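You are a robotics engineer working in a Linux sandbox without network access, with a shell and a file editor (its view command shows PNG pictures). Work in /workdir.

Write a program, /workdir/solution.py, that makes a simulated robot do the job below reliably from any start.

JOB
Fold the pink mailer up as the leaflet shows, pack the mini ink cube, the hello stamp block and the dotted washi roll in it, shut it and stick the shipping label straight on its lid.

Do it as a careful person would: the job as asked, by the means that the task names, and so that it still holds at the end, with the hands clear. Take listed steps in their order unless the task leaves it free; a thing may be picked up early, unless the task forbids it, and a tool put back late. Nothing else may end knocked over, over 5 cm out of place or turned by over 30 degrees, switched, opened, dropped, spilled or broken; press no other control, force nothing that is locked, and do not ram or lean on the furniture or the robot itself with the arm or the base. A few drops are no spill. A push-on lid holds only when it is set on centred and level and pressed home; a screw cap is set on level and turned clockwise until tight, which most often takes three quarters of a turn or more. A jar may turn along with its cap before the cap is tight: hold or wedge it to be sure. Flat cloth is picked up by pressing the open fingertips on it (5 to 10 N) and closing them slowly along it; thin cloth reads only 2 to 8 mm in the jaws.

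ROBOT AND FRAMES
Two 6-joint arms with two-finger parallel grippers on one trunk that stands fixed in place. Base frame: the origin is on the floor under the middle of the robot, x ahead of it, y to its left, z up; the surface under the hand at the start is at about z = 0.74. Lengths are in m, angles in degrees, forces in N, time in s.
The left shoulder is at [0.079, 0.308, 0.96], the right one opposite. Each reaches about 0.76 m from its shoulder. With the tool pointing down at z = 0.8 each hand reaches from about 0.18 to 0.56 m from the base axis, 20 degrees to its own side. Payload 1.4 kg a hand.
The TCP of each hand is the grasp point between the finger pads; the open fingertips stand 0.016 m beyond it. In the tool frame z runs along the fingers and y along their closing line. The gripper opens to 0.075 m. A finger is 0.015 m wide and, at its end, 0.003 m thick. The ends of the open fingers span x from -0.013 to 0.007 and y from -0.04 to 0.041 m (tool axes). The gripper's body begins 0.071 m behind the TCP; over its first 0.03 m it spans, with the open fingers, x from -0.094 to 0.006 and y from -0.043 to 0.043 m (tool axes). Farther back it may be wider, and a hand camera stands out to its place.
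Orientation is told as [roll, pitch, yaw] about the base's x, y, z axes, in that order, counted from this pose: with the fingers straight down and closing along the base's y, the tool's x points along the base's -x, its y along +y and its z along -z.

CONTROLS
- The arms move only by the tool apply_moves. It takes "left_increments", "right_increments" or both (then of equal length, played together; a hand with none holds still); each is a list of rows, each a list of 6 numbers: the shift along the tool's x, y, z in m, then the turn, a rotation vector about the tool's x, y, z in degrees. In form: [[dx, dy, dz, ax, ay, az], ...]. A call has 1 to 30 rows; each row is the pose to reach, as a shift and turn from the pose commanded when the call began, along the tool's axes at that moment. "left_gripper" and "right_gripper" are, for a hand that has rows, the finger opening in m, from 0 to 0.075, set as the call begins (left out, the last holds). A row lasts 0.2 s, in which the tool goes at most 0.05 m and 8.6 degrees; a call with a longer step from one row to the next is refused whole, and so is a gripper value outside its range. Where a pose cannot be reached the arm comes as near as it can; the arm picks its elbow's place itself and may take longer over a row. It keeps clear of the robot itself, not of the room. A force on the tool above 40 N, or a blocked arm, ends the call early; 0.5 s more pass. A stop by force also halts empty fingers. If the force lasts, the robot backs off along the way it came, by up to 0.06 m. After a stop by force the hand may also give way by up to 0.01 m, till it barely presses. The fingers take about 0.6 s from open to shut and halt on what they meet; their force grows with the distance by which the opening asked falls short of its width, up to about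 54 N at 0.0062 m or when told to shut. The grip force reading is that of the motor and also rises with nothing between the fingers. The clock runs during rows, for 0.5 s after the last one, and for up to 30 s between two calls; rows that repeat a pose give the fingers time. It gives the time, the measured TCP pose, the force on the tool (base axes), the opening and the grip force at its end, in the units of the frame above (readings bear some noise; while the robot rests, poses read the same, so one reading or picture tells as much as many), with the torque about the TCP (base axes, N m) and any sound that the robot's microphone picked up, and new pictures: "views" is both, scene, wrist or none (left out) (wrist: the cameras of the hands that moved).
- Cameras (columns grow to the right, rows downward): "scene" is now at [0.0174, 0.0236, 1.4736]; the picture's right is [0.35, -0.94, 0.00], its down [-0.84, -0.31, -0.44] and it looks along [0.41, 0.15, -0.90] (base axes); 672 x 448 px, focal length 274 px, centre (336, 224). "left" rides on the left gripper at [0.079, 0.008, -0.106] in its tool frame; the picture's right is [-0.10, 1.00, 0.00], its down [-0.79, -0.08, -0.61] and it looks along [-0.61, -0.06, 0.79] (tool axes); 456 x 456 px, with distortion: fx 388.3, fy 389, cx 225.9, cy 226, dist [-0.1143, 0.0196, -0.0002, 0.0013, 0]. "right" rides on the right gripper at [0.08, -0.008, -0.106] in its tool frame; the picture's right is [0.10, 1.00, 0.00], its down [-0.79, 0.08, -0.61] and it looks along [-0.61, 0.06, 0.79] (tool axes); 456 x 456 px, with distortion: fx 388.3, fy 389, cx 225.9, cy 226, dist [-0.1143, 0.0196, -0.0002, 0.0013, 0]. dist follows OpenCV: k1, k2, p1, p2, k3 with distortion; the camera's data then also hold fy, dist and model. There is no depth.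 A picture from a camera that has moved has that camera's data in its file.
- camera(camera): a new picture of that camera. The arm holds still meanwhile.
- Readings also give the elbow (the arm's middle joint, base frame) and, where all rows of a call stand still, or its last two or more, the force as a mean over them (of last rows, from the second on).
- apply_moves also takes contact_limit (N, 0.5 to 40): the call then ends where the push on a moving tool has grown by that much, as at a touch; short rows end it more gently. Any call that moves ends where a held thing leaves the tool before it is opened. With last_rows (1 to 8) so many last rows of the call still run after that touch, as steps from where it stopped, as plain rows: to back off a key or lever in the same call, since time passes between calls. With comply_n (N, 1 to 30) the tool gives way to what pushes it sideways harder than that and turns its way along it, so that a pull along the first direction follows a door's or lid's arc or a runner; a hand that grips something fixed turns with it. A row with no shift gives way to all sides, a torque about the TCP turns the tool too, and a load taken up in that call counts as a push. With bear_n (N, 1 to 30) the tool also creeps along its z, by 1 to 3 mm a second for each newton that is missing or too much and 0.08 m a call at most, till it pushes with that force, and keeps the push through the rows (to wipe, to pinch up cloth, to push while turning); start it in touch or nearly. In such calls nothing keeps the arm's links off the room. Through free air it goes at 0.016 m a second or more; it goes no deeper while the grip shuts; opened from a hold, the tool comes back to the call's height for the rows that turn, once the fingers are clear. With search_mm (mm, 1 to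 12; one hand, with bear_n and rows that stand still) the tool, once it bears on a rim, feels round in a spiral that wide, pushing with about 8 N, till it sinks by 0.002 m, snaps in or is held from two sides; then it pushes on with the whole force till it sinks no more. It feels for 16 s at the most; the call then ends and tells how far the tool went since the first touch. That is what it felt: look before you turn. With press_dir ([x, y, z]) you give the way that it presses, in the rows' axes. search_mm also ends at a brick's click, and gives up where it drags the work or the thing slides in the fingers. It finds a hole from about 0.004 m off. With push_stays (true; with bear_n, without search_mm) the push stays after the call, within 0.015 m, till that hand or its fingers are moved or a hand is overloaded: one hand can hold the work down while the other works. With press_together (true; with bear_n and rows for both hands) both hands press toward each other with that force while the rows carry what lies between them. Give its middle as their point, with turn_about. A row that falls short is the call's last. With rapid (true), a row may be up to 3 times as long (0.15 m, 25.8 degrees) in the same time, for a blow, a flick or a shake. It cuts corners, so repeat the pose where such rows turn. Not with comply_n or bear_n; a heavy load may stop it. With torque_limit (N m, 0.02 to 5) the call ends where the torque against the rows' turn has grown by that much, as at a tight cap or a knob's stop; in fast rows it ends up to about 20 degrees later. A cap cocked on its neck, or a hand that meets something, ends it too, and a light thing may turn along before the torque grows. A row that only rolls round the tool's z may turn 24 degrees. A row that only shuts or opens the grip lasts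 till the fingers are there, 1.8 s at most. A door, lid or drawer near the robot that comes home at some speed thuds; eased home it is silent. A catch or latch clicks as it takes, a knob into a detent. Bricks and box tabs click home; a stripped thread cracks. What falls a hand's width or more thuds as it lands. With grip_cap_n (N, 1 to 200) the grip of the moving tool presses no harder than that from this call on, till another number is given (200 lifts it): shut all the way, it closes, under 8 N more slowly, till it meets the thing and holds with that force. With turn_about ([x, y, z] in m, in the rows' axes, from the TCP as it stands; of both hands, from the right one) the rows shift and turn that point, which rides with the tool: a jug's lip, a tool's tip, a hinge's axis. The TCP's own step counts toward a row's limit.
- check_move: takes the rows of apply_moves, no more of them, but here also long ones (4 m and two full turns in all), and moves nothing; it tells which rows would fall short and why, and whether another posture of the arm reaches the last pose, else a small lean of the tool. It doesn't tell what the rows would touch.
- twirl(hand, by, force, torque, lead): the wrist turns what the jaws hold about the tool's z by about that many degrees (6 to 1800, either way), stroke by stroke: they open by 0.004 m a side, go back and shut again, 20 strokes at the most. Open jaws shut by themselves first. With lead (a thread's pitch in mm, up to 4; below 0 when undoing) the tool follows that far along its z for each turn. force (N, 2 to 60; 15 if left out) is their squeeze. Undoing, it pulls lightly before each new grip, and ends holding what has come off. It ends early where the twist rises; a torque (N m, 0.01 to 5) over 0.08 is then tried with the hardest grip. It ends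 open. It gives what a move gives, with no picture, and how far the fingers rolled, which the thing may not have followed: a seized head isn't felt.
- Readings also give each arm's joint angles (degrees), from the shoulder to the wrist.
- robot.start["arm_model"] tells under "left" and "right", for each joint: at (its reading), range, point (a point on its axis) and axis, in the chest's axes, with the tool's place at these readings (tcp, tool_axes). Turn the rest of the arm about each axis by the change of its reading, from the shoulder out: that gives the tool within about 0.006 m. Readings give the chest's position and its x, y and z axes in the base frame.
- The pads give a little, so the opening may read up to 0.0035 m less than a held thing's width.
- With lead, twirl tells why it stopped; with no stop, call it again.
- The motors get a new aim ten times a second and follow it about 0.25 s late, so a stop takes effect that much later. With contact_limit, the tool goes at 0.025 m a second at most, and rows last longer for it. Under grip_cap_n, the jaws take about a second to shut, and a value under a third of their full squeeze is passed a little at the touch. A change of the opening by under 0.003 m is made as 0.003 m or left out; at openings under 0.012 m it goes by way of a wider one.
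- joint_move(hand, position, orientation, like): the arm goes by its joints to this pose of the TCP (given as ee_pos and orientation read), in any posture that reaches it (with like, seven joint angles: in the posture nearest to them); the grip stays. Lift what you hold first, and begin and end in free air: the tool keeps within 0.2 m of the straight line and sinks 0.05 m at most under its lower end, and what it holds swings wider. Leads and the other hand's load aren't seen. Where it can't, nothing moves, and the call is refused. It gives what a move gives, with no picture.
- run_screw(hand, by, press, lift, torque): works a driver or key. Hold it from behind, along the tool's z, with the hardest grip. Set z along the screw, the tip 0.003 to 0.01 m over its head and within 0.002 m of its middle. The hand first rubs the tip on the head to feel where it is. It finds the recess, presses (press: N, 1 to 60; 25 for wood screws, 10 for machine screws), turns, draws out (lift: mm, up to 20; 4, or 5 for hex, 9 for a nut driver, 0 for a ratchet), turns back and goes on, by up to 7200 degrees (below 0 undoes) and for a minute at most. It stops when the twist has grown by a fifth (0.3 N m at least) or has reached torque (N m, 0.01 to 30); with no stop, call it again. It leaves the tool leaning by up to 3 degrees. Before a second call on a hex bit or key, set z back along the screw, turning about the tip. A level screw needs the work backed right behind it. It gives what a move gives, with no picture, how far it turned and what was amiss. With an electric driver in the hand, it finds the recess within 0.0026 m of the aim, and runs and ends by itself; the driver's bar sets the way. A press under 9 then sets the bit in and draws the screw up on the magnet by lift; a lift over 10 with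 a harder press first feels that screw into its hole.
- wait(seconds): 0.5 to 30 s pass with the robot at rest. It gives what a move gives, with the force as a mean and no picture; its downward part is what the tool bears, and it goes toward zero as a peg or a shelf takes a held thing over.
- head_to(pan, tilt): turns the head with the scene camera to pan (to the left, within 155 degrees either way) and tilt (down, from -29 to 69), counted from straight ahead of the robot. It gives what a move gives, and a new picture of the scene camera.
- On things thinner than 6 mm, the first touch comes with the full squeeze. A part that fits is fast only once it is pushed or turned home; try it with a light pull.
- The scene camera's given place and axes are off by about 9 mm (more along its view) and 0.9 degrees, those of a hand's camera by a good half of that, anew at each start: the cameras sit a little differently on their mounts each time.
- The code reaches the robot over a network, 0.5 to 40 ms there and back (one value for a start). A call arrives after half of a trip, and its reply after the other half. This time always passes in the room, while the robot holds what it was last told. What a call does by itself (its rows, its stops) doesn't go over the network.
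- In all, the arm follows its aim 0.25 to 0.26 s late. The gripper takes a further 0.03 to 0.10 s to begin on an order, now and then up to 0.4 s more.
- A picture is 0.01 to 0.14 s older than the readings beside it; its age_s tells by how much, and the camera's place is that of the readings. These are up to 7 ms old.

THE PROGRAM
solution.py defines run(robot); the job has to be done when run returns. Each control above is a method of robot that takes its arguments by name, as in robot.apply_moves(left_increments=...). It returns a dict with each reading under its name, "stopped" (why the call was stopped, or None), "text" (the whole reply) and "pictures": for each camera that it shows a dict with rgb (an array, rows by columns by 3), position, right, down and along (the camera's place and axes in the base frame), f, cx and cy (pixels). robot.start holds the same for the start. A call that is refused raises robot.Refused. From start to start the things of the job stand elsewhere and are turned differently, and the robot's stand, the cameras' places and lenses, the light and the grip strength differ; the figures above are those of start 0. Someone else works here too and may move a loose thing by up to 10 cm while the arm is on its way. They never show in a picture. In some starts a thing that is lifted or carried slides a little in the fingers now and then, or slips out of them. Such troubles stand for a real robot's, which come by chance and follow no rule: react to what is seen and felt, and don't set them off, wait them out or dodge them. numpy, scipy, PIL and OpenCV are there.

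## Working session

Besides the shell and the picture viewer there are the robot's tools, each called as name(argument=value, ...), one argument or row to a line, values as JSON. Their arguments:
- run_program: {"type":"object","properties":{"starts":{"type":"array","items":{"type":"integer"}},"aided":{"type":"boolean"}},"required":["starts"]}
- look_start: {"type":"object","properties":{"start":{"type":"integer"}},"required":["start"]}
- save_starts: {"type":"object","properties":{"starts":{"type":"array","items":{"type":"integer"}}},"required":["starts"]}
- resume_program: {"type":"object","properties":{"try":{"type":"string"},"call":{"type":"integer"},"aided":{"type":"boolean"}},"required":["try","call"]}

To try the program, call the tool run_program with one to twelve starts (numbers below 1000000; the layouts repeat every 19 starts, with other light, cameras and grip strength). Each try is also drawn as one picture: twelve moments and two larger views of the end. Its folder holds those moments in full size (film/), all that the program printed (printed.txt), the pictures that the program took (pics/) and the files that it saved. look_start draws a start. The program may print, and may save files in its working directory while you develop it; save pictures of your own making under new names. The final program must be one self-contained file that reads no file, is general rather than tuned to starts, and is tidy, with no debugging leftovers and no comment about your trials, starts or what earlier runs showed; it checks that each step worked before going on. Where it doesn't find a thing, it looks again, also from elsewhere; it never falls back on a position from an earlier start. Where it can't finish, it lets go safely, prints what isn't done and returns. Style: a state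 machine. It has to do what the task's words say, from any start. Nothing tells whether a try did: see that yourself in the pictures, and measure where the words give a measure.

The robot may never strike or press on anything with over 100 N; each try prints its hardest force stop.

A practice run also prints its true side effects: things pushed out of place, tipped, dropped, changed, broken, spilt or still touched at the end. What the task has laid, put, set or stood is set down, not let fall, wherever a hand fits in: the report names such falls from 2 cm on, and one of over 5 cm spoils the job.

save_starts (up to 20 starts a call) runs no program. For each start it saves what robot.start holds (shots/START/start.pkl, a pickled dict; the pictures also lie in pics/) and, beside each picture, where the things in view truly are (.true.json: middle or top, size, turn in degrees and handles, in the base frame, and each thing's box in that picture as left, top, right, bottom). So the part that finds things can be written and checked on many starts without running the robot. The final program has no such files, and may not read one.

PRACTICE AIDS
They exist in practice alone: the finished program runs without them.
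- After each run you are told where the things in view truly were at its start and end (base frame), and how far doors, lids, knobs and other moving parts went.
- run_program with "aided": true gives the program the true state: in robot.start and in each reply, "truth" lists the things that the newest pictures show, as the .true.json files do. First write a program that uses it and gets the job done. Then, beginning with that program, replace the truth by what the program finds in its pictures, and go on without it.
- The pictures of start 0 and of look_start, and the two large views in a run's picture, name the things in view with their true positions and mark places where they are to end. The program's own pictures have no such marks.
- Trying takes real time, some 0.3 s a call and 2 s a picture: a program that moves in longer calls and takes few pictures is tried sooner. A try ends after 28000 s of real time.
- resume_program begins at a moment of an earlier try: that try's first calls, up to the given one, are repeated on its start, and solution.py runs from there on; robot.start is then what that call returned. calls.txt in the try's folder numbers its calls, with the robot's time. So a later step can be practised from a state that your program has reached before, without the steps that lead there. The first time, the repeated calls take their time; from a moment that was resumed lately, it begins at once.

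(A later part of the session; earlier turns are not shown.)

run_program(
  starts=[208,209,210,211,212,213,214,215,216,217,218],
  aided=true,
)

```text
start 208: the program ran to its end; ended at 1078 s after 752 calls; force stops 0; side effects: none; picture: runs/116_start208/film.png
truly, at the start (base frame, m): pink mailer middle [0.47, 0.014, 0.75], turned -100.0 degrees; mini ink cube middle [0.478, 0.261, 0.758], turned -173.0 degrees; pink mailer inside top [0.474, 0.013, 0.752], turned -100.0 degrees; hello stamp block middle [0.599, 0.241, 0.758], turned -39.0 degrees; dotted washi roll middle [0.341, 0.332, 0.757], turned 127.0 degrees; shipping label middle [0.537, -0.295, 0.824], turned -90.0 degrees; pink mailer right front ear middle [0.376, -0.073, 0.75], turned to -0.0 degrees (shut 90.0, open 0.0); pink mailer left front ear middle [0.413, 0.128, 0.75], turned to -0.0 degrees (shut 90.0, open 0.0); pink mailer right wall top middle [0.445, -0.124, 0.75], turned to -0.0 degrees (shut 90.0, open 0.0); pink mailer right outer wall middle [0.45, -0.094, 0.75], turned to 0.0 degrees (shut 90.0, open 0.0); pink mailer right inner wall middle [0.439, -0.152, 0.75], turned to -0.0 degrees (shut 90.0, open 0.0); pink mailer front wall middle [0.394, 0.028, 0.75], turned to 0.0 degrees (shut 90.0, open 0.0); pink mailer left inner wall middle [0.501, 0.18, 0.75], turned to -0.0 degrees (shut 90.0, open 0.0); pink mailer left wall top middle [0.495, 0.151, 0.75], turned to -0.0 degrees (shut 90.0, open 0.0); pink mailer left outer wall middle [0.49, 0.122, 0.75], turned to 0.0 degrees (shut 90.0, open 0.0); pink mailer right back ear middle [0.527, -0.101, 0.75], turned to 0.0 degrees (shut 90.0, open 0.0)
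truly, at the end (base frame, m): pink mailer inside top [0.397, 0.022, 0.752], turned -89.0 degrees; shipping label middle [0.392, 0.0, 0.803], turned -88.0 degrees; label feeder middle [0.583, -0.295, 0.786], turned -90.0 degrees; pink mailer left wall top middle [0.391, 0.102, 0.804], turned to 79.7 degrees (shut 90.0, open 0.0); pink mailer left inner wall middle [0.392, 0.098, 0.779], turned to 99.4 degrees (shut 90.0, open 0.0); pink mailer right wall top middle [0.394, -0.058, 0.804], turned to 79.8 degrees (shut 90.0, open 0.0); pink mailer right outer wall middle [0.394, -0.062, 0.777], turned to 89.6 degrees (shut 90.0, open 0.0); pink mailer right inner wall middle [0.394, -0.055, 0.779], turned to 99.3 degrees (shut 90.0, open 0.0); pink mailer right lid wing middle [0.395, -0.05, 0.782], turned to 91.0 degrees (shut 90.0, open 0.0)
truly, parts that move: pink mailer right front ear turns from 90 (shut) to 0 (open) degrees: -0 at the start, -0 to 155.1 on the way, 89.4 at the end; pink mailer left front ear turns from 90 (shut) to 0 (open) degrees: -0 at the start, -0 to 151.6 on the way, 89.4 at the end; pink mailer right wall top turns from 90 (shut) to 0 (open) degrees: -0 at the start, -0.2 to 98.8 on the way, 79.8 at the end; pink mailer right outer wall turns from 90 (shut) to 0 (open) degrees: 0 at the start, 0 to 90.5 on the way, 89.6 at the end; pink mailer right inner wall turns from 90 (shut) to 0 (open) degrees: -0 at the start, -0 to 109.9 on the way, 99.3 at the end; pink mailer front wall turns from 90 (shut) to 0 (open) degrees: 0 at the start, 0 to 91.3 on the way, 89.3 at the end; pink mailer left inner wall turns from 90 (shut) to 0 (open) degrees: -0 at the start, -0 to 110.2 on the way, 99.4 at the end; pink mailer left wall top turns from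 90 (shut) to 0 (open) degrees: -0 at the start, -0 to 97 on the way, 79.7 at the end
square_up: the right hand cannot reach [379.  62.   9.]
The mailer is folded, packed, shut and labelled.

start 209: the program ran to its end; ended at 1014 s after 722 calls; force stops 0; side effects: none; picture: runs/116_start209/film.png
truly, at the start (base frame, m): pink mailer middle [0.348, 0.098, 0.75], turned -86.0 degrees; mini ink cube middle [0.437, 0.487, 0.758], turned -99.0 degrees; pink mailer inside top [0.352, 0.098, 0.752], turned -86.0 degrees; hello stamp block middle [0.502, 0.32, 0.758], turned 161.0 degrees; dotted washi roll middle [0.361, 0.406, 0.757], turned 118.0 degrees; shipping label middle [0.397, -0.196, 0.824], turned -90.0 degrees; label feeder middle [0.442, -0.196, 0.786], turned -90.0 degrees; pink mailer right inner wall middle [0.361, -0.07, 0.75], turned to -0.0 degrees (shut 90.0, open 0.0); pink mailer right wall top middle [0.359, -0.041, 0.75], turned to -0.0 degrees (shut 90.0, open 0.0); pink mailer left inner wall middle [0.336, 0.266, 0.75], turned to -0.0 degrees (shut 90.0, open 0.0); pink mailer left wall top middle [0.338, 0.237, 0.75], turned to -0.0 degrees (shut 90.0, open 0.0); pink mailer right outer wall middle [0.356, -0.012, 0.75], turned to 0.0 degrees (shut 90.0, open 0.0); pink mailer right front ear middle [0.279, -0.01, 0.75], turned to -0.0 degrees (shut 90.0, open 0.0); pink mailer left front ear middle [0.264, 0.194, 0.75], turned to -0.0 degrees (shut 90.0, open 0.0); pink mailer left outer wall middle [0.34, 0.208, 0.75], turned to 0.0 degrees (shut 90.0, open 0.0); pink mailer right back ear middle [0.432, 0.002, 0.75], turned to 0.0 degrees (shut 90.0, open 0.0)
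truly, at the end (base frame, m): shipping label middle [0.342, 0.098, 0.803], turned -91.0 degrees; label feeder middle [0.442, -0.196, 0.786], turned -90.0 degrees; pink mailer left wall top middle [0.344, 0.197, 0.804], turned to 79.7 degrees (shut 90.0, open 0.0); pink mailer left outer wall middle [0.344, 0.201, 0.777], turned to 89.6 degrees (shut 90.0, open 0.0); pink mailer left inner wall middle [0.344, 0.194, 0.779], turned to 99.4 degrees (shut 90.0, open 0.0); pink mailer lid middle [0.343, 0.117, 0.801], turned to 91.4 degrees (shut 90.0, open 0.0); pink mailer front wall middle [0.291, 0.118, 0.777], turned to 89.2 degrees (shut 90.0, open 0.0); pink mailer tuck flap middle [0.294, 0.118, 0.776], turned to 88.1 degrees (shut 90.0, open 0.0); pink mailer back wall middle [0.394, 0.116, 0.777], turned to 91.2 degrees (shut 90.0, open 0.0); green project mat middle [0.383, 0.12, 0.744], turned -90.0 degrees; pink mailer right wall top middle [0.341, 0.037, 0.804], turned to 81.4 degrees (shut 90.0, open 0.0); pink mailer right outer wall middle [0.341, 0.034, 0.777], turned to 89.5 degrees (shut 90.0, open 0.0); pink mailer right inner wall middle [0.342, 0.041, 0.779], turned to 97.7 degrees (shut 90.0, open 0.0); pink mailer right lid wing middle [0.342, 0.046, 0.782], turned to 92.7 degrees (shut 90.0, open 0.0)
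truly, parts that move: pink mailer right inner wall turns from 90 (shut) to 0 (open) degrees: -0 at the start, -0 to 109.8 on the way, 97.7 at the end; pink mailer right wall top turns from 90 (shut) to 0 (open) degrees: -0 at the start, -0.2 to 98.7 on the way, 81.4 at the end; pink mailer left inner wall turns from 90 (shut) to 0 (open) degrees: -0 at the start, -0 to 109.8 on the way, 99.4 at the end; pink mailer left wall top turns from 90 (shut) to 0 (open) degrees: -0 at the start, -0 to 93.9 on the way, 79.7 at the end; pink mailer right outer wall turns from 90 (shut) to 0 (open) degrees: 0 at the start, 0 to 90.6 on the way, 89.5 at the end; pink mailer right front ear turns from 90 (shut) to 0 (open) degrees: -0 at the start, -0 to 156.9 on the way, 89.6 at the end; pink mailer left front ear turns from 90 (shut) to 0 (open) degrees: -0 at the start, -0 to 148.5 on the way, 89.4 at the end; pink mailer left outer wall turns from 90 (shut) to 0 (open) degrees: 0 at the start, 0 to 90.5 on the way, 89.6 at the end
pack: the washi roll is not in the fingers
The mailer is folded, packed, shut and labelled.

start 210: the program ran to its end; ended at 1023 s after 709 calls; force stops 0; side effects: none; picture: runs/116_start210/film.png
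truly, at the start (base frame, m): pink mailer middle [0.352, 0.001, 0.75], turned -89.0 degrees; mini ink cube middle [0.571, 0.205, 0.758], turned 100.0 degrees; pink mailer inside top [0.356, 0.001, 0.752], turned -89.0 degrees; hello stamp block middle [0.514, 0.273, 0.758], turned 81.0 degrees; dotted washi roll middle [0.395, 0.386, 0.757], turned 137.0 degrees; shipping label middle [0.446, -0.313, 0.824], turned -89.0 degrees; pink mailer right front ear middle [0.277, -0.102, 0.75], turned to -0.0 degrees (shut 90.0, open 0.0); pink mailer front wall middle [0.274, 0.0, 0.75], turned to 0.0 degrees (shut 90.0, open 0.0); pink mailer right outer wall middle [0.353, -0.109, 0.75], turned to 0.0 degrees (shut 90.0, open 0.0); pink mailer right wall top middle [0.354, -0.139, 0.75], turned to -0.0 degrees (shut 90.0, open 0.0); pink mailer left inner wall middle [0.35, 0.17, 0.75], turned to -0.0 degrees (shut 90.0, open 0.0); pink mailer right inner wall middle [0.354, -0.168, 0.75], turned to -0.0 degrees (shut 90.0, open 0.0); pink mailer left wall top middle [0.35, 0.141, 0.75], turned to -0.0 degrees (shut 90.0, open 0.0); pink mailer left front ear middle [0.274, 0.102, 0.75], turned to -0.0 degrees (shut 90.0, open 0.0); pink mailer right back ear middle [0.43, -0.1, 0.75], turned to 0.0 degrees (shut 90.0, open 0.0); pink mailer back wall middle [0.43, 0.002, 0.75], turned to -0.0 degrees (shut 90.0, open 0.0)
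truly, at the end (base frame, m): shipping label middle [0.358, -0.016, 0.803], turned -89.0 degrees; label feeder middle [0.492, -0.312, 0.786], turned -89.0 degrees; pink mailer left wall top middle [0.36, 0.084, 0.804], turned to 80.3 degrees (shut 90.0, open 0.0); pink mailer right wall top middle [0.359, -0.076, 0.803], turned to 93.9 degrees (shut 90.0, open 0.0); pink mailer left inner wall middle [0.36, 0.08, 0.779], turned to 98.9 degrees (shut 90.0, open 0.0); pink mailer right outer wall middle [0.359, -0.08, 0.777], turned to 89.5 degrees (shut 90.0, open 0.0); pink mailer right inner wall middle [0.359, -0.073, 0.777], turned to 85.3 degrees (shut 90.0, open 0.0)
truly, parts that move: pink mailer right front ear turns from 90 (shut) to 0 (open) degrees: -0 at the start, -0 to 156.6 on the way, 89.4 at the end; pink mailer front wall turns from 90 (shut) to 0 (open) degrees: 0 at the start, 0 to 91.4 on the way, 89.3 at the end; pink mailer right outer wall turns from 90 (shut) to 0 (open) degrees: 0 at the start, -0.1 to 90.5 on the way, 89.5 at the end; pink mailer right wall top turns from 90 (shut) to 0 (open) degrees: -0 at the start, -0.2 to 98.9 on the way, 93.9 at the end; pink mailer left inner wall turns from 90 (shut) to 0 (open) degrees: -0 at the start, -0 to 110.1 on the way, 98.9 at the end; pink mailer right inner wall turns from 90 (shut) to 0 (open) degrees: -0 at the start, -0 to 110.4 on the way, 85.3 at the end; pink mailer left wall top turns from 90 (shut) to 0 (open) degrees: -0 at the start, -0 to 98.7 on the way, 80.3 at the end; pink mailer left front ear turns from 90 (shut) to 0 (open) degrees: -0 at the start, -0 to 151.1 on the way, 89.4 at the end
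make_room: the ink cube is not in the fingers
shut: the lid does not stay shut
The mailer is folded, packed, shut and labelled.

start 211: the program ran to its end; ended at 713 s after 509 calls; force stops 0; side effects: none; picture: runs/116_start211/film.png
truly, at the start (base frame, m): pink mailer middle [0.341, 0.043, 0.75], turned -93.0 degrees; mini ink cube middle [0.498, 0.384, 0.758], turned -16.0 degrees; pink mailer inside top [0.345, 0.043, 0.752], turned -93.0 degrees; hello stamp block middle [0.541, 0.198, 0.758], turned -128.0 degrees; dotted washi roll middle [0.28, 0.331, 0.757], turned 128.0 degrees; shipping label middle [0.396, -0.226, 0.824], turned -89.0 degrees; pink mailer right front ear middle [0.26, -0.055, 0.75], turned to -0.0 degrees (shut 90.0, open 0.0); pink mailer right outer wall middle [0.336, -0.067, 0.75], turned to 0.0 degrees (shut 90.0, open 0.0); pink mailer right wall top middle [0.335, -0.097, 0.75], turned to -0.0 degrees (shut 90.0, open 0.0); pink mailer front wall middle [0.263, 0.047, 0.75], turned to 0.0 degrees (shut 90.0, open 0.0); pink mailer right inner wall middle [0.333, -0.125, 0.75], turned to -0.0 degrees (shut 90.0, open 0.0); pink mailer right back ear middle [0.413, -0.063, 0.75], turned to 0.0 degrees (shut 90.0, open 0.0); pink mailer left inner wall middle [0.349, 0.212, 0.75], turned to -0.0 degrees (shut 90.0, open 0.0); pink mailer left wall top middle [0.348, 0.183, 0.75], turned to -0.0 degrees (shut 90.0, open 0.0); pink mailer left outer wall middle [0.346, 0.153, 0.75], turned to 0.0 degrees (shut 90.0, open 0.0); pink mailer left front ear middle [0.269, 0.149, 0.75], turned to -0.0 degrees (shut 90.0, open 0.0)
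truly, at the end (base frame, m): pink mailer middle [0.358, 0.088, 0.75], turned -91.0 degrees; mini ink cube middle [0.498, 0.384, 0.758], turned -16.0 degrees; pink mailer inside top [0.362, 0.088, 0.752], turned -91.0 degrees; hello stamp block middle [0.432, 0.432, 0.758], turned -179.0 degrees; dotted washi roll middle [0.333, 0.416, 0.757], turned 140.0 degrees; shipping label middle [0.396, -0.226, 0.824], turned -89.0 degrees; label feeder middle [0.442, -0.225, 0.786], turned -89.0 degrees; pink mailer left lid wing middle [0.412, 0.179, 0.854], turned to 0.0 degrees (shut 90.0, open 0.0); pink mailer left wall top middle [0.36, 0.169, 0.804], turned to 79.6 degrees (shut 90.0, open 0.0); pink mailer left inner wall middle [0.36, 0.165, 0.779], turned to 99.5 degrees (shut 90.0, open 0.0); pink mailer tuck flap middle [0.41, 0.088, 0.926], turned to 1.1 degrees (shut 90.0, open 0.0); pink mailer lid middle [0.41, 0.088, 0.853], turned to 0.8 degrees (shut 90.0, open 0.0); pink mailer front wall middle [0.307, 0.089, 0.777], turned to 89.3 degrees (shut 90.0, open 0.0); pink mailer right lid wing middle [0.409, -0.003, 0.854], turned to 0.0 degrees (shut 90.0, open 0.0); pink mailer right wall top middle [0.357, 0.008, 0.804], turned to 79.7 degrees (shut 90.0, open 0.0); pink mailer back wall middle [0.41, 0.088, 0.777], turned to 89.3 degrees (shut 90.0, open 0.0)
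truly, parts that move: pink mailer right front ear turns from 90 (shut) to 0 (open) degrees: -0 at the start, -0 to 154.2 on the way, 89.4 at the end; pink mailer right outer wall turns from 90 (shut) to 0 (open) degrees: 0 at the start, -0.3 to 90.5 on the way, 89.6 at the end; pink mailer right wall top turns from 90 (shut) to 0 (open) degrees: -0 at the start, -0.2 to 99 on the way, 79.7 at the end; pink mailer front wall turns from 90 (shut) to 0 (open) degrees: 0 at the start, 0 to 89.3 on the way, 89.3 at the end; pink mailer right inner wall turns from 90 (shut) to 0 (open) degrees: -0 at the start, -0 to 110.2 on the way, 99.4 at the end; pink mailer right back ear turns from 90 (shut) to 0 (open) degrees: 0 at the start, -1.2 to 153.5 on the way, 89.4 at the end; pink mailer left inner wall turns from 90 (shut) to 0 (open) degrees: -0 at the start, -0 to 110.8 on the way, 99.5 at the end; pink mailer left wall top turns from 90 (shut) to 0 (open) degrees: -0 at the start, -0 to 95.1 on the way, 79.6 at the end
pack: the washi roll is not where it was
pack: the washi roll has been moved
pack: the washi roll is not in the fingers
pack: a move was cut short (out of reach)
Not done: packing it, shutting it, sticking the label on

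start 212: the program ran to its end; ended at 231 s after 163 calls; force stops 0; side effects: none; picture: runs/116_start212/film.png
truly, at the start (base frame, m): pink mailer middle [0.244, 0.058, 0.75], turned -89.0 degrees; mini ink cube middle [0.448, 0.404, 0.758], turned -136.0 degrees; pink mailer inside top [0.248, 0.058, 0.752], turned -89.0 degrees; hello stamp block middle [0.343, 0.413, 0.758], turned -12.0 degrees; dotted washi roll middle [0.476, 0.325, 0.757], turned -48.0 degrees; shipping label middle [0.339, -0.256, 0.824], turned -89.0 degrees; pink mailer back wall middle [0.322, 0.059, 0.75], turned to -0.0 degrees (shut 90.0, open 0.0); green project mat middle [0.319, 0.059, 0.744], turned -89.0 degrees; pink mailer left inner wall middle [0.242, 0.226, 0.75], turned to -0.0 degrees (shut 90.0, open 0.0); pink mailer right outer wall middle [0.246, -0.052, 0.75], turned to 0.0 degrees (shut 90.0, open 0.0); pink mailer right back ear middle [0.322, -0.044, 0.75], turned to 0.0 degrees (shut 90.0, open 0.0); pink mailer left wall top middle [0.242, 0.197, 0.75], turned to -0.0 degrees (shut 90.0, open 0.0); pink mailer front wall middle [0.167, 0.057, 0.75], turned to 0.0 degrees (shut 90.0, open 0.0); pink mailer right wall top middle [0.246, -0.082, 0.75], turned to -0.0 degrees (shut 90.0, open 0.0); pink mailer lid middle [0.399, 0.06, 0.75], turned to -0.0 degrees (shut 90.0, open 0.0); pink mailer left outer wall middle [0.243, 0.168, 0.75], turned to 0.0 degrees (shut 90.0, open 0.0)
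truly, at the end (base frame, m): pink mailer middle [0.282, 0.067, 0.75], turned -89.0 degrees; mini ink cube middle [0.448, 0.404, 0.758], turned -136.0 degrees; pink mailer inside top [0.286, 0.067, 0.752], turned -89.0 degrees; hello stamp block middle [0.343, 0.413, 0.758], turned -12.0 degrees; dotted washi roll middle [0.476, 0.325, 0.757], turned -48.0 degrees; shipping label middle [0.339, -0.256, 0.824], turned -89.0 degrees; label feeder middle [0.385, -0.255, 0.786], turned -89.0 degrees; pink mailer left inner wall middle [0.279, 0.236, 0.751], turned to -0.0 degrees (shut 90.0, open 0.0); pink mailer left wall top middle [0.28, 0.207, 0.751], turned to -0.0 degrees (shut 90.0, open 0.0); pink mailer left outer wall middle [0.28, 0.177, 0.751], turned to 0.0 degrees (shut 90.0, open 0.0); pink mailer right inner wall middle [0.285, -0.102, 0.751], turned to -0.0 degrees (shut 90.0, open 0.0); pink mailer left back ear middle [0.357, 0.17, 0.751], turned to 0.0 degrees (shut 90.0, open 0.0); pink mailer left front ear middle [0.204, 0.168, 0.751], turned to 0.0 degrees (shut 90.0, open 0.0); pink mailer right wall top middle [0.284, -0.073, 0.751], turned to 0.0 degrees (shut 90.0, open 0.0); pink mailer left lid wing middle [0.435, 0.161, 0.751], turned to 0.0 degrees (shut 90.0, open 0.0); pink mailer right outer wall middle [0.284, -0.043, 0.751], turned to 0.0 degrees (shut 90.0, open 0.0)
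truly, parts that move: pink mailer back wall turns from 90 (shut) to 0 (open) degrees: -0 at the start, -0 to -0 on the way, 0 at the end; pink mailer left inner wall turns from 90 (shut) to 0 (open) degrees: -0 at the start, -0 to -0 on the way, -0 at the end; pink mailer right outer wall turns from 90 (shut) to 0 (open) degrees: 0 at the start, 0 to 0 on the way, 0 at the end; pink mailer right back ear turns from 90 (shut) to 0 (open) degrees: 0 at the start, 0 to 0 on the way, 0 at the end; pink mailer left wall top turns from 90 (shut) to 0 (open) degrees: -0 at the start, -0 to -0 on the way, -0 at the end; pink mailer front wall turns from 90 (shut) to 0 (open) degrees: 0 at the start, 0 to 0 on the way, 0 at the end; pink mailer right wall top turns from 90 (shut) to 0 (open) degrees: -0 at the start, -0 to -0 on the way, 0 at the end; pink mailer lid turns from 90 (shut) to 0 (open) degrees: -0 at the start, -0 to -0 on the way, 0 at the end
raise_lid: the lid has slipped off the finger
raise_lid: a move was cut short (out of reach)
raise_lid: the lid has slipped off the finger
raise_lid: a move was cut short (out of reach)
Not done: folding the mailer up, packing it, shutting it, sticking the label on

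start 213: the program ran to its end; ended at 694 s after 493 calls; force stops 0; side effects: none; picture: runs/116_start213/film.png
truly, at the start (base frame, m): pink mailer middle [0.295, 0.103, 0.75], turned -90.0 degrees; mini ink cube middle [0.412, 0.479, 0.758], turned 32.0 degrees; pink mailer inside top [0.299, 0.103, 0.752], turned -90.0 degrees; hello stamp block middle [0.394, 0.366, 0.758], turned 89.0 degrees; dotted washi roll middle [0.526, 0.377, 0.757], turned -125.0 degrees; shipping label middle [0.385, -0.212, 0.824], turned -90.0 degrees; pink mailer right outer wall middle [0.295, -0.007, 0.75], turned to 0.0 degrees (shut 90.0, open 0.0); pink mailer right front ear middle [0.218, 0.001, 0.75], turned to -0.0 degrees (shut 90.0, open 0.0); pink mailer right wall top middle [0.295, -0.037, 0.75], turned to -0.0 degrees (shut 90.0, open 0.0); pink mailer right inner wall middle [0.295, -0.066, 0.75], turned to -0.0 degrees (shut 90.0, open 0.0); pink mailer right back ear middle [0.371, 0.0, 0.75], turned to 0.0 degrees (shut 90.0, open 0.0); pink mailer front wall middle [0.217, 0.103, 0.75], turned to 0.0 degrees (shut 90.0, open 0.0); pink mailer back wall middle [0.373, 0.103, 0.75], turned to -0.0 degrees (shut 90.0, open 0.0); green project mat middle [0.37, 0.103, 0.744], turned -90.0 degrees; pink mailer right lid wing middle [0.45, 0.011, 0.75], turned to 0.0 degrees (shut 90.0, open 0.0); pink mailer left front ear middle [0.218, 0.205, 0.75], turned to -0.0 degrees (shut 90.0, open 0.0)
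truly, at the end (base frame, m): pink mailer middle [0.361, 0.106, 0.75], turned -89.0 degrees; mini ink cube middle [0.412, 0.479, 0.758], turned 32.0 degrees; pink mailer inside top [0.365, 0.106, 0.752], turned -89.0 degrees; hello stamp block middle [0.412, 0.37, 0.758], turned -1.0 degrees; dotted washi roll middle [0.526, 0.377, 0.757], turned -125.0 degrees; shipping label middle [0.385, -0.212, 0.824], turned -90.0 degrees; label feeder middle [0.431, -0.212, 0.786], turned -90.0 degrees; pink mailer left lid wing middle [0.413, 0.198, 0.854], turned to 0.0 degrees (shut 90.0, open 0.0); pink mailer left wall top middle [0.36, 0.186, 0.804], turned to 79.9 degrees (shut 90.0, open 0.0); pink mailer left outer wall middle [0.36, 0.19, 0.777], turned to 89.5 degrees (shut 90.0, open 0.0); pink mailer left inner wall middle [0.36, 0.183, 0.779], turned to 99.2 degrees (shut 90.0, open 0.0); pink mailer tuck flap middle [0.414, 0.107, 0.926], turned to 1.0 degrees (shut 90.0, open 0.0); pink mailer right inner wall middle [0.363, -0.063, 0.751], turned to 0.2 degrees (shut 90.0, open 0.0); pink mailer lid middle [0.414, 0.107, 0.853], turned to 0.6 degrees (shut 90.0, open 0.0); pink mailer front wall middle [0.309, 0.106, 0.777], turned to 89.3 degrees (shut 90.0, open 0.0); pink mailer right wall top middle [0.363, -0.034, 0.751], turned to -0.2 degrees (shut 90.0, open 0.0)
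truly, parts that move: pink mailer right outer wall turns from 90 (shut) to 0 (open) degrees: 0 at the start, 0 to 3.2 on the way, 0.4 at the end; pink mailer right front ear turns from 90 (shut) to 0 (open) degrees: -0 at the start, -0 to 168.1 on the way, 100.8 at the end; pink mailer right wall top turns from 90 (shut) to 0 (open) degrees: -0 at the start, -0.3 to 0.9 on the way, -0.2 at the end; pink mailer right inner wall turns from 90 (shut) to 0 (open) degrees: -0 at the start, -0 to 0.3 on the way, 0.2 at the end; pink mailer right back ear turns from 90 (shut) to 0 (open) degrees: 0 at the start, -10.3 to 155.6 on the way, 92.3 at the end; pink mailer front wall turns from 90 (shut) to 0 (open) degrees: 0 at the start, 0 to 90.1 on the way, 89.3 at the end; pink mailer back wall turns from 90 (shut) to 0 (open) degrees: -0 at the start, -0 to 147.1 on the way, 88.8 at the end; pink mailer right lid wing turns from 90 (shut) to 0 (open) degrees: 0 at the start, 0 to 0.3 on the way, 0.3 at the end
other_ears: an ear does not stay in
other_ears: an ear does not stay in
other_ears: an ear does not stay in
other_ears: an ear does not stay in
Not done: folding the mailer up, packing it, shutting it, sticking the label on

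start 214: the program ran to its end; ended at 1086 s after 769 calls; force stops 0; side effects: none; picture: runs/116_start214/film.png
truly, at the start (base frame, m): pink mailer middle [0.287, -0.03, 0.75], turned -90.0 degrees; mini ink cube middle [0.496, 0.133, 0.758], turned -40.0 degrees; pink mailer inside top [0.291, -0.03, 0.752], turned -90.0 degrees; hello stamp block middle [0.27, 0.34, 0.758], turned 53.0 degrees; dotted washi roll middle [0.303, 0.22, 0.757], turned 138.0 degrees; shipping label middle [0.378, -0.345, 0.824], turned -90.0 degrees; pink mailer front wall middle [0.209, -0.031, 0.75], turned to 0.0 degrees (shut 90.0, open 0.0); pink mailer right outer wall middle [0.287, -0.14, 0.75], turned to 0.0 degrees (shut 90.0, open 0.0); pink mailer left inner wall middle [0.287, 0.138, 0.75], turned to -0.0 degrees (shut 90.0, open 0.0); pink mailer right front ear middle [0.211, -0.133, 0.75], turned to -0.0 degrees (shut 90.0, open 0.0); pink mailer back wall middle [0.365, -0.03, 0.75], turned to -0.0 degrees (shut 90.0, open 0.0); pink mailer left wall top middle [0.287, 0.109, 0.75], turned to -0.0 degrees (shut 90.0, open 0.0); pink mailer right wall top middle [0.287, -0.17, 0.75], turned to -0.0 degrees (shut 90.0, open 0.0); green project mat middle [0.362, -0.03, 0.744], turned -90.0 degrees; pink mailer right back ear middle [0.364, -0.133, 0.75], turned to 0.0 degrees (shut 90.0, open 0.0); pink mailer left back ear middle [0.363, 0.072, 0.75], turned to 0.0 degrees (shut 90.0, open 0.0)
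truly, at the end (base frame, m): shipping label middle [0.36, -0.044, 0.803], turned -88.0 degrees; label feeder middle [0.424, -0.345, 0.786], turned -90.0 degrees; pink mailer right wall top middle [0.362, -0.104, 0.804], turned to 80.1 degrees (shut 90.0, open 0.0); pink mailer left wall top middle [0.359, 0.056, 0.804], turned to 80.1 degrees (shut 90.0, open 0.0); pink mailer right outer wall middle [0.362, -0.107, 0.777], turned to 89.6 degrees (shut 90.0, open 0.0); pink mailer right inner wall middle [0.362, -0.1, 0.779], turned to 99.0 degrees (shut 90.0, open 0.0); pink mailer right lid wing middle [0.363, -0.094, 0.782], turned to 95.0 degrees (shut 90.0, open 0.0); pink mailer left inner wall middle [0.359, 0.053, 0.779], turned to 99.1 degrees (shut 90.0, open 0.0)
truly, parts that move: pink mailer front wall turns from 90 (shut) to 0 (open) degrees: 0 at the start, 0 to 91.3 on the way, 89.3 at the end; pink mailer right outer wall turns from 90 (shut) to 0 (open) degrees: 0 at the start, 0 to 90.5 on the way, 89.6 at the end; pink mailer left inner wall turns from 90 (shut) to 0 (open) degrees: -0 at the start, -0 to 110.1 on the way, 99.1 at the end; pink mailer right front ear turns from 90 (shut) to 0 (open) degrees: -0 at the start, -0 to 154.7 on the way, 89.4 at the end; pink mailer back wall turns from 90 (shut) to 0 (open) degrees: -0 at the start, -0 to 145.5 on the way, 91.2 at the end; pink mailer left wall top turns from 90 (shut) to 0 (open) degrees: -0 at the start, -0 to 99 on the way, 80.1 at the end; pink mailer right wall top turns from 90 (shut) to 0 (open) degrees: -0 at the start, -0.2 to 98.8 on the way, 80.1 at the end; pink mailer right back ear turns from 90 (shut) to 0 (open) degrees: 0 at the start, -7.5 to 156.8 on the way,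 90 at the end
The mailer is folded, packed, shut and labelled.

start 215: the program ran to its end; ended at 188 s after 115 calls; force stops 0; side effects: none; picture: runs/116_start215/film.png
truly, at the start (base frame, m): pink mailer middle [0.377, 0.034, 0.75], turned 155.0 degrees; mini ink cube middle [0.418, 0.385, 0.758], turned -140.0 degrees; pink mailer inside top [0.376, 0.03, 0.752], turned 155.0 degrees; hello stamp block middle [0.264, 0.382, 0.758], turned 72.0 degrees; dotted washi roll middle [0.537, 0.18, 0.757], turned -10.0 degrees; shipping label middle [0.396, -0.29, 0.824], turned -89.0 degrees; label feeder middle [0.441, -0.289, 0.786], turned -89.0 degrees; pink mailer right front ear middle [0.318, 0.147, 0.75], turned to -0.0 degrees (shut 90.0, open 0.0); pink mailer right wall top middle [0.251, 0.093, 0.75], turned to -0.0 degrees (shut 90.0, open 0.0); pink mailer right outer wall middle [0.278, 0.081, 0.75], turned to 0.0 degrees (shut 90.0, open 0.0); pink mailer front wall middle [0.411, 0.104, 0.75], turned to 0.0 degrees (shut 90.0, open 0.0); pink mailer right inner wall middle [0.225, 0.106, 0.75], turned to -0.0 degrees (shut 90.0, open 0.0); pink mailer tuck flap middle [0.28, -0.172, 0.75], turned to -0.0 degrees (shut 90.0, open 0.0); green project mat middle [0.374, 0.024, 0.744], turned -89.0 degrees; pink mailer right back ear middle [0.252, 0.008, 0.75], turned to 0.0 degrees (shut 90.0, open 0.0); pink mailer left lid wing middle [0.394, -0.145, 0.75], turned to 0.0 degrees (shut 90.0, open 0.0)
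truly, at the end (base frame, m): pink mailer middle [0.377, 0.034, 0.75], turned 155.0 degrees; mini ink cube middle [0.418, 0.385, 0.758], turned -140.0 degrees; pink mailer inside top [0.376, 0.03, 0.752], turned 155.0 degrees; hello stamp block middle [0.264, 0.382, 0.758], turned 72.0 degrees; dotted washi roll middle [0.537, 0.18, 0.757], turned -10.0 degrees; shipping label middle [0.396, -0.29, 0.824], turned -89.0 degrees; label feeder middle [0.441, -0.289, 0.786], turned -89.0 degrees; pink mailer tuck flap middle [0.28, -0.172, 0.75], turned to -0.0 degrees (shut 90.0, open 0.0); pink mailer left lid wing middle [0.394, -0.145, 0.75], turned to 0.0 degrees (shut 90.0, open 0.0); pink mailer lid middle [0.311, -0.106, 0.75], turned to -0.0 degrees (shut 90.0, open 0.0); pink mailer right front ear middle [0.318, 0.147, 0.75], turned to -0.0 degrees (shut 90.0, open 0.0); pink mailer right lid wing middle [0.229, -0.068, 0.75], turned to 0.0 degrees (shut 90.0, open 0.0); pink mailer right inner wall middle [0.225, 0.106, 0.75], turned to -0.0 degrees (shut 90.0, open 0.0); pink mailer right wall top middle [0.251, 0.093, 0.75], turned to -0.0 degrees (shut 90.0, open 0.0); pink mailer left back ear middle [0.437, -0.079, 0.75], turned to 0.0 degrees (shut 90.0, open 0.0); pink mailer right outer wall middle [0.278, 0.081, 0.75], turned to 0.0 degrees (shut 90.0, open 0.0)
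truly, parts that move: pink mailer right front ear turns from 90 (shut) to 0 (open) degrees: -0 at the start, -0 to -0 on the way, -0 at the end; pink mailer right wall top turns from 90 (shut) to 0 (open) degrees: -0 at the start, -0 to -0 on the way, -0 at the end; pink mailer right outer wall turns from 90 (shut) to 0 (open) degrees: 0 at the start, 0 to 0 on the way, 0 at the end; pink mailer front wall turns from 90 (shut) to 0 (open) degrees: 0 at the start, 0 to 0 on the way, 0 at the end; pink mailer right inner wall turns from 90 (shut) to 0 (open) degrees: -0 at the start, -0 to -0 on the way, -0 at the end; pink mailer tuck flap turns from 90 (shut) to 0 (open) degrees: -0 at the start, -0 to -0 on the way, -0 at the end; pink mailer right back ear turns from 90 (shut) to 0 (open) degrees: 0 at the start, 0 to 0 on the way, 0 at the end; pink mailer left lid wing turns from 90 (shut) to 0 (open) degrees: 0 at the start, 0 to 0 on the way, 0 at the end
calibrate: the left camera's pictures do not agree
calibrate: the left camera's pictures do not agree
calibrate: the left camera's pictures do not agree
calibrate: the left camera's pictures do not agree
Not done: folding the mailer up, packing it, shutting it, sticking the label on

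start 216: the program ran to its end; ended at 1139 s after 805 calls; force stops 0; side effects: none; picture: runs/116_start216/film.png
truly, at the start (base frame, m): pink mailer middle [0.256, 0.02, 0.75], turned -91.0 degrees; mini ink cube middle [0.497, 0.242, 0.758], turned 91.0 degrees; pink mailer inside top [0.26, 0.02, 0.752], turned -91.0 degrees; hello stamp block middle [0.347, 0.23, 0.758], turned -2.0 degrees; dotted washi roll middle [0.482, 0.12, 0.757], turned -74.0 degrees; shipping label middle [0.343, -0.296, 0.824], turned -91.0 degrees; pink mailer right back ear middle [0.331, -0.083, 0.75], turned to 0.0 degrees (shut 90.0, open 0.0); pink mailer right wall top middle [0.255, -0.12, 0.75], turned to -0.0 degrees (shut 90.0, open 0.0); pink mailer right outer wall middle [0.255, -0.09, 0.75], turned to 0.0 degrees (shut 90.0, open 0.0); pink mailer right inner wall middle [0.254, -0.149, 0.75], turned to -0.0 degrees (shut 90.0, open 0.0); pink mailer right lid wing middle [0.41, -0.073, 0.75], turned to 0.0 degrees (shut 90.0, open 0.0); pink mailer back wall middle [0.334, 0.019, 0.75], turned to -0.0 degrees (shut 90.0, open 0.0); pink mailer right front ear middle [0.178, -0.082, 0.75], turned to -0.0 degrees (shut 90.0, open 0.0); green project mat middle [0.331, 0.019, 0.744], turned -91.0 degrees; label feeder middle [0.389, -0.296, 0.786], turned -91.0 degrees; pink mailer lid middle [0.41, 0.019, 0.75], turned to -0.0 degrees (shut 90.0, open 0.0)
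truly, at the end (base frame, m): shipping label middle [0.367, 0.005, 0.803], turned -89.0 degrees; label feeder middle [0.389, -0.296, 0.786], turned -90.0 degrees; pink mailer left wall top middle [0.365, 0.104, 0.804], turned to 80.0 degrees (shut 90.0, open 0.0); pink mailer right wall top middle [0.365, -0.056, 0.804], turned to 80.4 degrees (shut 90.0, open 0.0); pink mailer left inner wall middle [0.365, 0.1, 0.779], turned to 99.1 degrees (shut 90.0, open 0.0); pink mailer right outer wall middle [0.365, -0.06, 0.777], turned to 89.5 degrees (shut 90.0, open 0.0); pink mailer right inner wall middle [0.365, -0.053, 0.779], turned to 98.7 degrees (shut 90.0, open 0.0)
truly, parts that move: pink mailer right back ear turns from 90 (shut) to 0 (open) degrees: 0 at the start, -8.7 to 154.4 on the way, 90.2 at the end; pink mailer right wall top turns from 90 (shut) to 0 (open) degrees: -0 at the start, -0.2 to 98.8 on the way, 80.4 at the end; pink mailer right outer wall turns from 90 (shut) to 0 (open) degrees: 0 at the start, -0.2 to 90.5 on the way, 89.5 at the end; pink mailer right inner wall turns from 90 (shut) to 0 (open) degrees: -0 at the start, -0 to 110.1 on the way, 98.7 at the end; pink mailer right lid wing turns from 90 (shut) to 0 (open) degrees: 0 at the start, 0 to 157.1 on the way, 93.2 at the end; pink mailer back wall turns from 90 (shut) to 0 (open) degrees: -0 at the start, -0 to 146.1 on the way, 91.2 at the end; pink mailer right front ear turns from 90 (shut) to 0 (open) degrees: -0 at the start, -0 to 155.8 on the way, 89.4 at the end; pink mailer lid turns from 90 (shut) to 0 (open) degrees: -0 at the start, -8.5 to 91.5 on the way, 91.5 at the end
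The mailer is folded, packed, shut and labelled.

start 217: the program ran to its end; ended at 1059 s after 736 calls; force stops 0; side effects: none; picture: runs/116_start217/film.png
truly, at the start (base frame, m): pink mailer middle [0.293, -0.016, 0.75], turned -90.0 degrees; mini ink cube middle [0.407, 0.316, 0.758], turned -170.0 degrees; pink mailer inside top [0.297, -0.016, 0.752], turned -90.0 degrees; hello stamp block middle [0.334, 0.298, 0.758], turned -136.0 degrees; dotted washi roll middle [0.516, 0.162, 0.757], turned -178.0 degrees; shipping label middle [0.383, -0.331, 0.824], turned -90.0 degrees; pink mailer right outer wall middle [0.293, -0.126, 0.75], turned to 0.0 degrees (shut 90.0, open 0.0); pink mailer right back ear middle [0.369, -0.118, 0.75], turned to 0.0 degrees (shut 90.0, open 0.0); pink mailer right wall top middle [0.293, -0.156, 0.75], turned to -0.0 degrees (shut 90.0, open 0.0); pink mailer back wall middle [0.371, -0.016, 0.75], turned to -0.0 degrees (shut 90.0, open 0.0); green project mat middle [0.368, -0.016, 0.744], turned -90.0 degrees; pink mailer right inner wall middle [0.293, -0.185, 0.75], turned to -0.0 degrees (shut 90.0, open 0.0); pink mailer right front ear middle [0.216, -0.118, 0.75], turned to -0.0 degrees (shut 90.0, open 0.0); pink mailer right lid wing middle [0.448, -0.107, 0.75], turned to 0.0 degrees (shut 90.0, open 0.0); pink mailer front wall middle [0.215, -0.016, 0.75], turned to 0.0 degrees (shut 90.0, open 0.0); pink mailer left inner wall middle [0.292, 0.153, 0.75], turned to -0.0 degrees (shut 90.0, open 0.0)
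truly, at the end (base frame, m): pink mailer inside top [0.359, -0.007, 0.752], turned -89.0 degrees; shipping label middle [0.355, -0.028, 0.803], turned -89.0 degrees; label feeder middle [0.429, -0.331, 0.786], turned -90.0 degrees; pink mailer left wall top middle [0.354, 0.073, 0.804], turned to 80.3 degrees (shut 90.0, open 0.0); pink mailer right wall top middle [0.356, -0.088, 0.804], turned to 79.9 degrees (shut 90.0, open 0.0); pink mailer left inner wall middle [0.354, 0.069, 0.779], turned to 98.8 degrees (shut 90.0, open 0.0); pink mailer right outer wall middle [0.356, -0.091, 0.777], turned to 89.6 degrees (shut 90.0, open 0.0); pink mailer right inner wall middle [0.356, -0.084, 0.779], turned to 99.2 degrees (shut 90.0, open 0.0)
truly, parts that move: pink mailer right outer wall turns from 90 (shut) to 0 (open) degrees: 0 at the start, -0.1 to 90.5 on the way, 89.6 at the end; pink mailer right back ear turns from 90 (shut) to 0 (open) degrees: 0 at the start, -9.1 to 156.1 on the way, 90.1 at the end; pink mailer right wall top turns from 90 (shut) to 0 (open) degrees: -0 at the start, -0.2 to 98.7 on the way, 79.9 at the end; pink mailer back wall turns from 90 (shut) to 0 (open) degrees: -0 at the start, -0 to 146.5 on the way, 91.2 at the end; pink mailer right inner wall turns from 90 (shut) to 0 (open) degrees: -0 at the start, -0 to 110 on the way, 99.2 at the end; pink mailer right front ear turns from 90 (shut) to 0 (open) degrees: -0 at the start, -0 to 155.9 on the way, 89.5 at the end; pink mailer right lid wing turns from 90 (shut) to 0 (open) degrees: 0 at the start, 0 to 159.6 on the way, 94.8 at the end; pink mailer front wall turns from 90 (shut) to 0 (open) degrees: 0 at the start, 0 to 91.4 on the way, 89.3 at the end
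pack: the ink cube is not in the fingers
The mailer is folded, packed, shut and labelled.

start 218: the program ran to its end; ended at 1102 s after 773 calls; force stops 0; side effects: none; picture: runs/116_start218/film.png
truly, at the start (base frame, m): pink mailer middle [0.394, 0.002, 0.75], turned -89.0 degrees; mini ink cube middle [0.301, 0.192, 0.758], turned -7.0 degrees; pink mailer inside top [0.398, 0.002, 0.752], turned -89.0 degrees; hello stamp block middle [0.609, 0.216, 0.758], turned 114.0 degrees; dotted washi roll middle [0.438, 0.296, 0.757], turned -146.0 degrees; shipping label middle [0.489, -0.312, 0.824], turned -89.0 degrees; pink mailer right front ear middle [0.319, -0.101, 0.75], turned to -0.0 degrees (shut 90.0, open 0.0); pink mailer right outer wall middle [0.396, -0.108, 0.75], turned to 0.0 degrees (shut 90.0, open 0.0); pink mailer right wall top middle [0.396, -0.138, 0.75], turned to -0.0 degrees (shut 90.0, open 0.0); pink mailer right inner wall middle [0.397, -0.167, 0.75], turned to -0.0 degrees (shut 90.0, open 0.0); pink mailer front wall middle [0.317, 0.001, 0.75], turned to 0.0 degrees (shut 90.0, open 0.0); pink mailer right back ear middle [0.472, -0.099, 0.75], turned to 0.0 degrees (shut 90.0, open 0.0); pink mailer left inner wall middle [0.392, 0.171, 0.75], turned to -0.0 degrees (shut 90.0, open 0.0); pink mailer left wall top middle [0.392, 0.142, 0.75], turned to -0.0 degrees (shut 90.0, open 0.0); pink mailer left front ear middle [0.316, 0.103, 0.75], turned to -0.0 degrees (shut 90.0, open 0.0); pink mailer back wall middle [0.473, 0.003, 0.75], turned to -0.0 degrees (shut 90.0, open 0.0)
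truly, at the end (base frame, m): shipping label middle [0.352, -0.015, 0.803], turned -91.0 degrees; label feeder middle [0.535, -0.311, 0.786], turned -89.0 degrees; pink mailer left wall top middle [0.357, 0.086, 0.804], turned to 80.2 degrees (shut 90.0, open 0.0); pink mailer left inner wall middle [0.357, 0.083, 0.779], turned to 98.9 degrees (shut 90.0, open 0.0); pink mailer right wall top middle [0.352, -0.074, 0.804], turned to 79.9 degrees (shut 90.0, open 0.0); pink mailer right outer wall middle [0.352, -0.077, 0.777], turned to 89.6 degrees (shut 90.0, open 0.0); pink mailer right inner wall middle [0.352, -0.07, 0.779], turned to 99.2 degrees (shut 90.0, open 0.0)
truly, parts that move: pink mailer right front ear turns from 90 (shut) to 0 (open) degrees: -0 at the start, -0 to 159.9 on the way, 89.8 at the end; pink mailer right outer wall turns from 90 (shut) to 0 (open) degrees: 0 at the start, 0 to 90.5 on the way, 89.6 at the end; pink mailer right wall top turns from 90 (shut) to 0 (open) degrees: -0 at the start, -0.2 to 98.7 on the way, 79.9 at the end; pink mailer right inner wall turns from 90 (shut) to 0 (open) degrees: -0 at the start, -0 to 111 on the way, 99.2 at the end; pink mailer front wall turns from 90 (shut) to 0 (open) degrees: 0 at the start, 0 to 91.3 on the way, 89.3 at the end; pink mailer right back ear turns from 90 (shut) to 0 (open) degrees: 0 at the start, -8.5 to 157.1 on the way, 90.2 at the end; pink mailer left inner wall turns from 90 (shut) to 0 (open) degrees: -0 at the start, -0 to 110.9 on the way, 98.9 at the end; pink mailer left wall top turns from 90 (shut) to 0 (open) degrees: -0 at the start, -0 to 98.6 on the way, 80.2 at the end
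other_ears: an ear does not stay in
The mailer is folded, packed, shut and labelled.
```

```bash
cd /workdir && W=260 dev/lg 116 | cut -c1-400
```

```text
208: 124 square_up l;!the right hand cannot reach [379.  62.   9.];751 done r;!! The mailer is folded, packed, shut and labelled.;

209: 410 pack r;!the washi roll is not in the fingers;721 done r;!! The mailer is folded, packed, shut and labelled.;

210: 53 make_room l;!the ink cube is not in the fingers;558 shut l;!the lid does not stay shut;708 done r;!! The mailer is folded, packed, shut and labelled.;

211: 452 pack r;!the washi roll is not where it was;463 pack right f1;!the washi roll has been moved;472 pack right f2;!the washi roll is not in the fingers;488 pack right f3;!a move was cut short (out of reach);500 give_up r;!! Not done: packing it, shutting it, sticking the label on;

212: 104 raise_lid l;!the lid has slipped off the finger;120 raise_lid left f1;!a move was cut short (out of reach);124 raise_lid left f2;!the lid has slipped off the finger;149 raise_lid left f3;!a move was cut short (out of reach);153 give_up l;!! Not done: folding the mailer up, packing it, shutting it, sticking the label on;

213: 345 other_ears r;!an ear does not stay in;386 other_ears right f1;!an ear does not stay in;417 other_ears right f2;!an ear does not stay in;448 other_ears right f3;!an ear does not stay in;479 give_up r;!! Not done: folding the mailer up, packing it, shutting it, sticking the label on;

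214: 768 done r;!! The mailer is folded, packed, shut and labelled.;

215: 6 calibrate l;!the left camera's pictures do not agree;28 calibrate left f1;!the left camera's pictures do not agree;54 calibrate left f2;!the left camera's pictures do not agree;80 calibrate left f3;!the left camera's pictures do not agree;106 give_up l;!! Not done: folding the mailer up, packing it, shutting it, sticking the label on;

216: 804 done r;!! The mailer is folded, packed, shut and labelled.;

217: 465 pack r;!the ink cube is not in the fingers;735 done r;!! The mailer is folded, packed, shut and labelled.;

218: 367 other_ears r;!an ear does not stay in;772 done r;!! The mailer is folded, packed, shut and labelled.;
```

```bash
cd /workdir && W=190 dev/lg 116.211 452 503 | cut -c1-190
```

```text
[452] look lrs box [359.1  85.8  -1. ] T359,90,-1 agr 0.91 39/54/120 front=90(89) back=89(90) lid=-1 lo=90(90) lt=81(80) li=98(100) lfe=90 lbe=90 lw=2 ro=89(90) rt=81~5(80) ri=98~5(99) rfe=9
== 452 pack right f0 t=628.5
[453] let_go l[-54 38 40] e[2.2 -1.8 3.1] F[0 -1 -2] g2.7/34 W0/2 back:88 :T358,89,-1 z1 t0
[454] let_go l[-54 39 40] e[2.2 -1.7 3 ] F[0 -1 -2] g29.7/0 W1/2 :T358,88,-1
[455] let_go l[-55 39 82] e[0.3 -1.2 0.5] F[-0 0 -0] g29.7/0 W3/2 
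[457] travel l[-95 363 198] e[-0.2 0.1 -2.4] F[0 -0 2] g75.1/0 W3/1 back:89
[459] travel r[-23 -84 219] e[0.9 -1.1 -1.1] F[-0 0 1] g75.1/0 W3/1 
[460] travel r[-82 -461 200] e[-1 0.9 0.4] F[0 -0 -0] g75.1/0 W3/4 
[461] look s box [359.1  85.   -0.9] T358,88,-1 agr 0.97 382 front=90(89) back=90(88) lid=-1(1) flap=0(1) lo=90(90) lt=81(80) li=98(100) lfe=90 lbe=90 lw=2(0) ro=90(90) rt=81(80) ri=98 rfe=9
[461] find purple s [391.3 355.8  -8.2] (array([392., 361.,   8.]), 133.0, 0)
[461] find teal s [496.3 377.5 -17. ] (array([498., 384.,   9.]), -16.0, 0)
[461] find tan s [430.7 425.4  -0.2] (array([432., 432.,   9.]), -179.0, 0)
[462] travel l[29 269 40] e[-1.9 -3.1 -3 ] F[-2 0 2] g75.1/0 W1/3 purple:312,418,8,145
[463] find purple l NOT FOUND (array([312., 418.,   8.]), 145.0, 0)
!! pack: the washi roll is not where it was
== 463 pack right f1 t=651.5
[464] back_off r[-85 -461 201] e[-2.1 -0.6 0.3] F[0 0 -0] g75.1/0 W2/2 lo:89
[465] back_off l[28 267 39] e[-1.3 -1.3 -1.2] F[-0 0 0] g75.1/0 W2/2 
[467] travel l[-95 364 200] e[-0.5 0.6 0 ] F[0 -0 0] g75.1/0 W2/2 back:88
[469] travel r[-83 -461 199] e[-0.8 -0 -1 ] F[0 0 1] g75.1/0 W2/4 
[470] look s box [359.2  84.9  -0.9] T358,88,-1 agr 0.98 384 front=90(89) back=90(88) lid=-1(1) flap=0(1) lo=89(89) lt=81(80) li=98(100) lfe=90 lbe=90 lw=2(0) ro=90(90) rt=81(80) ri=98 rfe=9
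[470] find purple s [312.7 413.2  -8.2] (array([312., 418.,   8.]), 145.0, 0)
[470] find teal s [496.3 377.5 -17. ] (array([498., 384.,   9.]), -16.0, 0)
[470] find tan s [430.9 425.4   0.3] (array([432., 432.,   9.]), -179.0, 0)
[471] travel l[-51 325 41] e[-2.3 -1.8 -2.6] F[-0 0 1] g75.1/0 W2/3 back:89
[472] find purple l [300.5 421.   -5.8] (array([312., 418.,   8.]), 145.0, 0)
!! pack: the washi roll has been moved
== 472 pack right f2 t=664.9
[473] back_off r[-84 -461 198] e[-1 -0.3 -1.3] F[0 0 1] g75.1/0 W1/1 lo:90
[474] back_off l[-53 323 39] e[-2.1 -1.6 -1.6] F[0 -0 0] g75.1/0 W3/2 
[476] travel l[-95 364 199] e[-0.5 0 -1.3] F[0 0 1] g75.1/0 W2/1 back:88
[478] travel r[-82 -462 200] e[0.3 -0.3 0.3] F[0 0 -0] g75.1/0 W2/1 
[479] look s box [359.2  84.8  -0.8] T358,88,-1 agr 0.97 383 front=90(89) back=90(88) lid=-1(1) flap=0(1) lo=89(90) lt=81(80) li=98(100) lfe=90 lbe=90 lw=2(0) ro=90(90) rt=81(80) ri=98 rfe=9
[479] find purple s [312.7 413.2  -0.6] (array([312., 418.,   8.]), 145.0, 0)
[479] find teal s [496.3 377.5 -17. ] (array([498., 384.,   9.]), -16.0, 0)
[479] find tan s [430.9 425.4   0.3] (array([432., 432.,   9.]), -179.0, 0)
[480] travel l[-50 327 43] e[-1.1 -0.3 0.2] F[2 -0 -2] g75.1/0 W3/2 back:89
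[481] find purple l [300.7 420.2  -4.3] (array([312., 418.,   8.]), 145.0, 0)
[482] pick l[-63 332 27] e[-2.5 -1.9 -2.1] F[0 -0 1] g59.1/0 W2/3 
[483] pick l[-64 331 5] e[-3.2 -2.8 -2.1] F[1 0 -0] g59.1/0 W2/2 
[487] pick l[-57 336 10] e[3.6 2.2 3.2] F[0 0 -2] g0.0/1 W2/1 purple:333,416,8,140
[488] carry l[-58 335 16] e[2.1 1.3 1.1] F[-1 0 1] g0.0/1 W2/1 
!! pack: the washi roll is not in the fingers
== 488 pack right f3 t=687.7
[489] open_and_rise l[-60 333 16] e[0.9 -0.1 1 ] F[-0 0 -0] g11.9/0 W3/2 
[490] open_and_rise l[-59 333 56] e[1.3 -0 1.1] F[-0 0 -0] g11.9/0 W4/2 
[491] back_off r[-83 -461 200] e[-0.4 0.3 -0.3] F[0 0 0] g75.1/0 W2/3 
[492] back_off l[-57 335 60] e[2.6 1.3 3 ] F[0 0 -2] g11.9/0 W2/4 
[494] travel l[-94 364 198] e[0.1 -0.2 -1.6] F[-0 0 1] g75.1/0 W3/4 back:88
[496] travel r[-82 -461 200] e[-0 -0.2 0.1] F[-0 -0 -0] g75.1/0 W3/2 
[497] look s box [359.3  84.8  -0.8] T358,88,-1 agr 0.97 385 front=90(89) back=90(88) lid=-1(1) flap=0(1) lo=89(90) lt=81(80) li=98(100) lfe=90 lbe=90 lw=2(0) ro=90(90) rt=81(80) ri=98 rfe=9
[497] find purple s [333.1 411.7 -10. ] (array([333., 416.,   8.]), 140.0, 0)
[497] find teal s [496.3 377.7 -17. ] (array([498., 384.,   9.]), -16.0, 0)
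[497] find tan s [430.9 425.6   0.2] (array([432., 432.,   9.]), -179.0, 0)
[498] travel l[-28 326 42] e[-0.6 -0.7 -0.8] F[-1 0 1] g75.1/0 W3/2 back:89
[499] find purple l [328.9 413.7 -10.9] (array([333., 416.,   8.]), 140.0, 0)
  call 500 apply_moves {'left hand out of reach, approached as far as the arm can': "row 2 (row 2: the arm would meet the robot's body; short by 0.009 m and 0.0 degrees)"}
[500] pick l[-32 326 36] e[0 0 0] F[0 0 0] g62.9/0 W3/4 lo:89
!! pack: a move was cut short (out of reach)
== 500 give_up right f0 t=704.2
[501] back_off r[-83 -462 200] e[-0.7 -0.3 -0.1] F[0 0 0] g75.1/0 W2/3 
[502] back_off l[-32 326 35] e[-0.3 -0.5 -0.8] F[-1 -0 1] g59.9/0 W3/3 
[503] back_off r[-84 -462 200] e[-0.6 -0.8 -0.4] F[0 0 0] g75.1/0 W1/4 
  call 504 apply_moves {'left hand out of reach, approached as far as the arm can': "row 1 (row 1: the arm would meet the robot's body; short by 0.007 m and 1.0 degrees)"}
```

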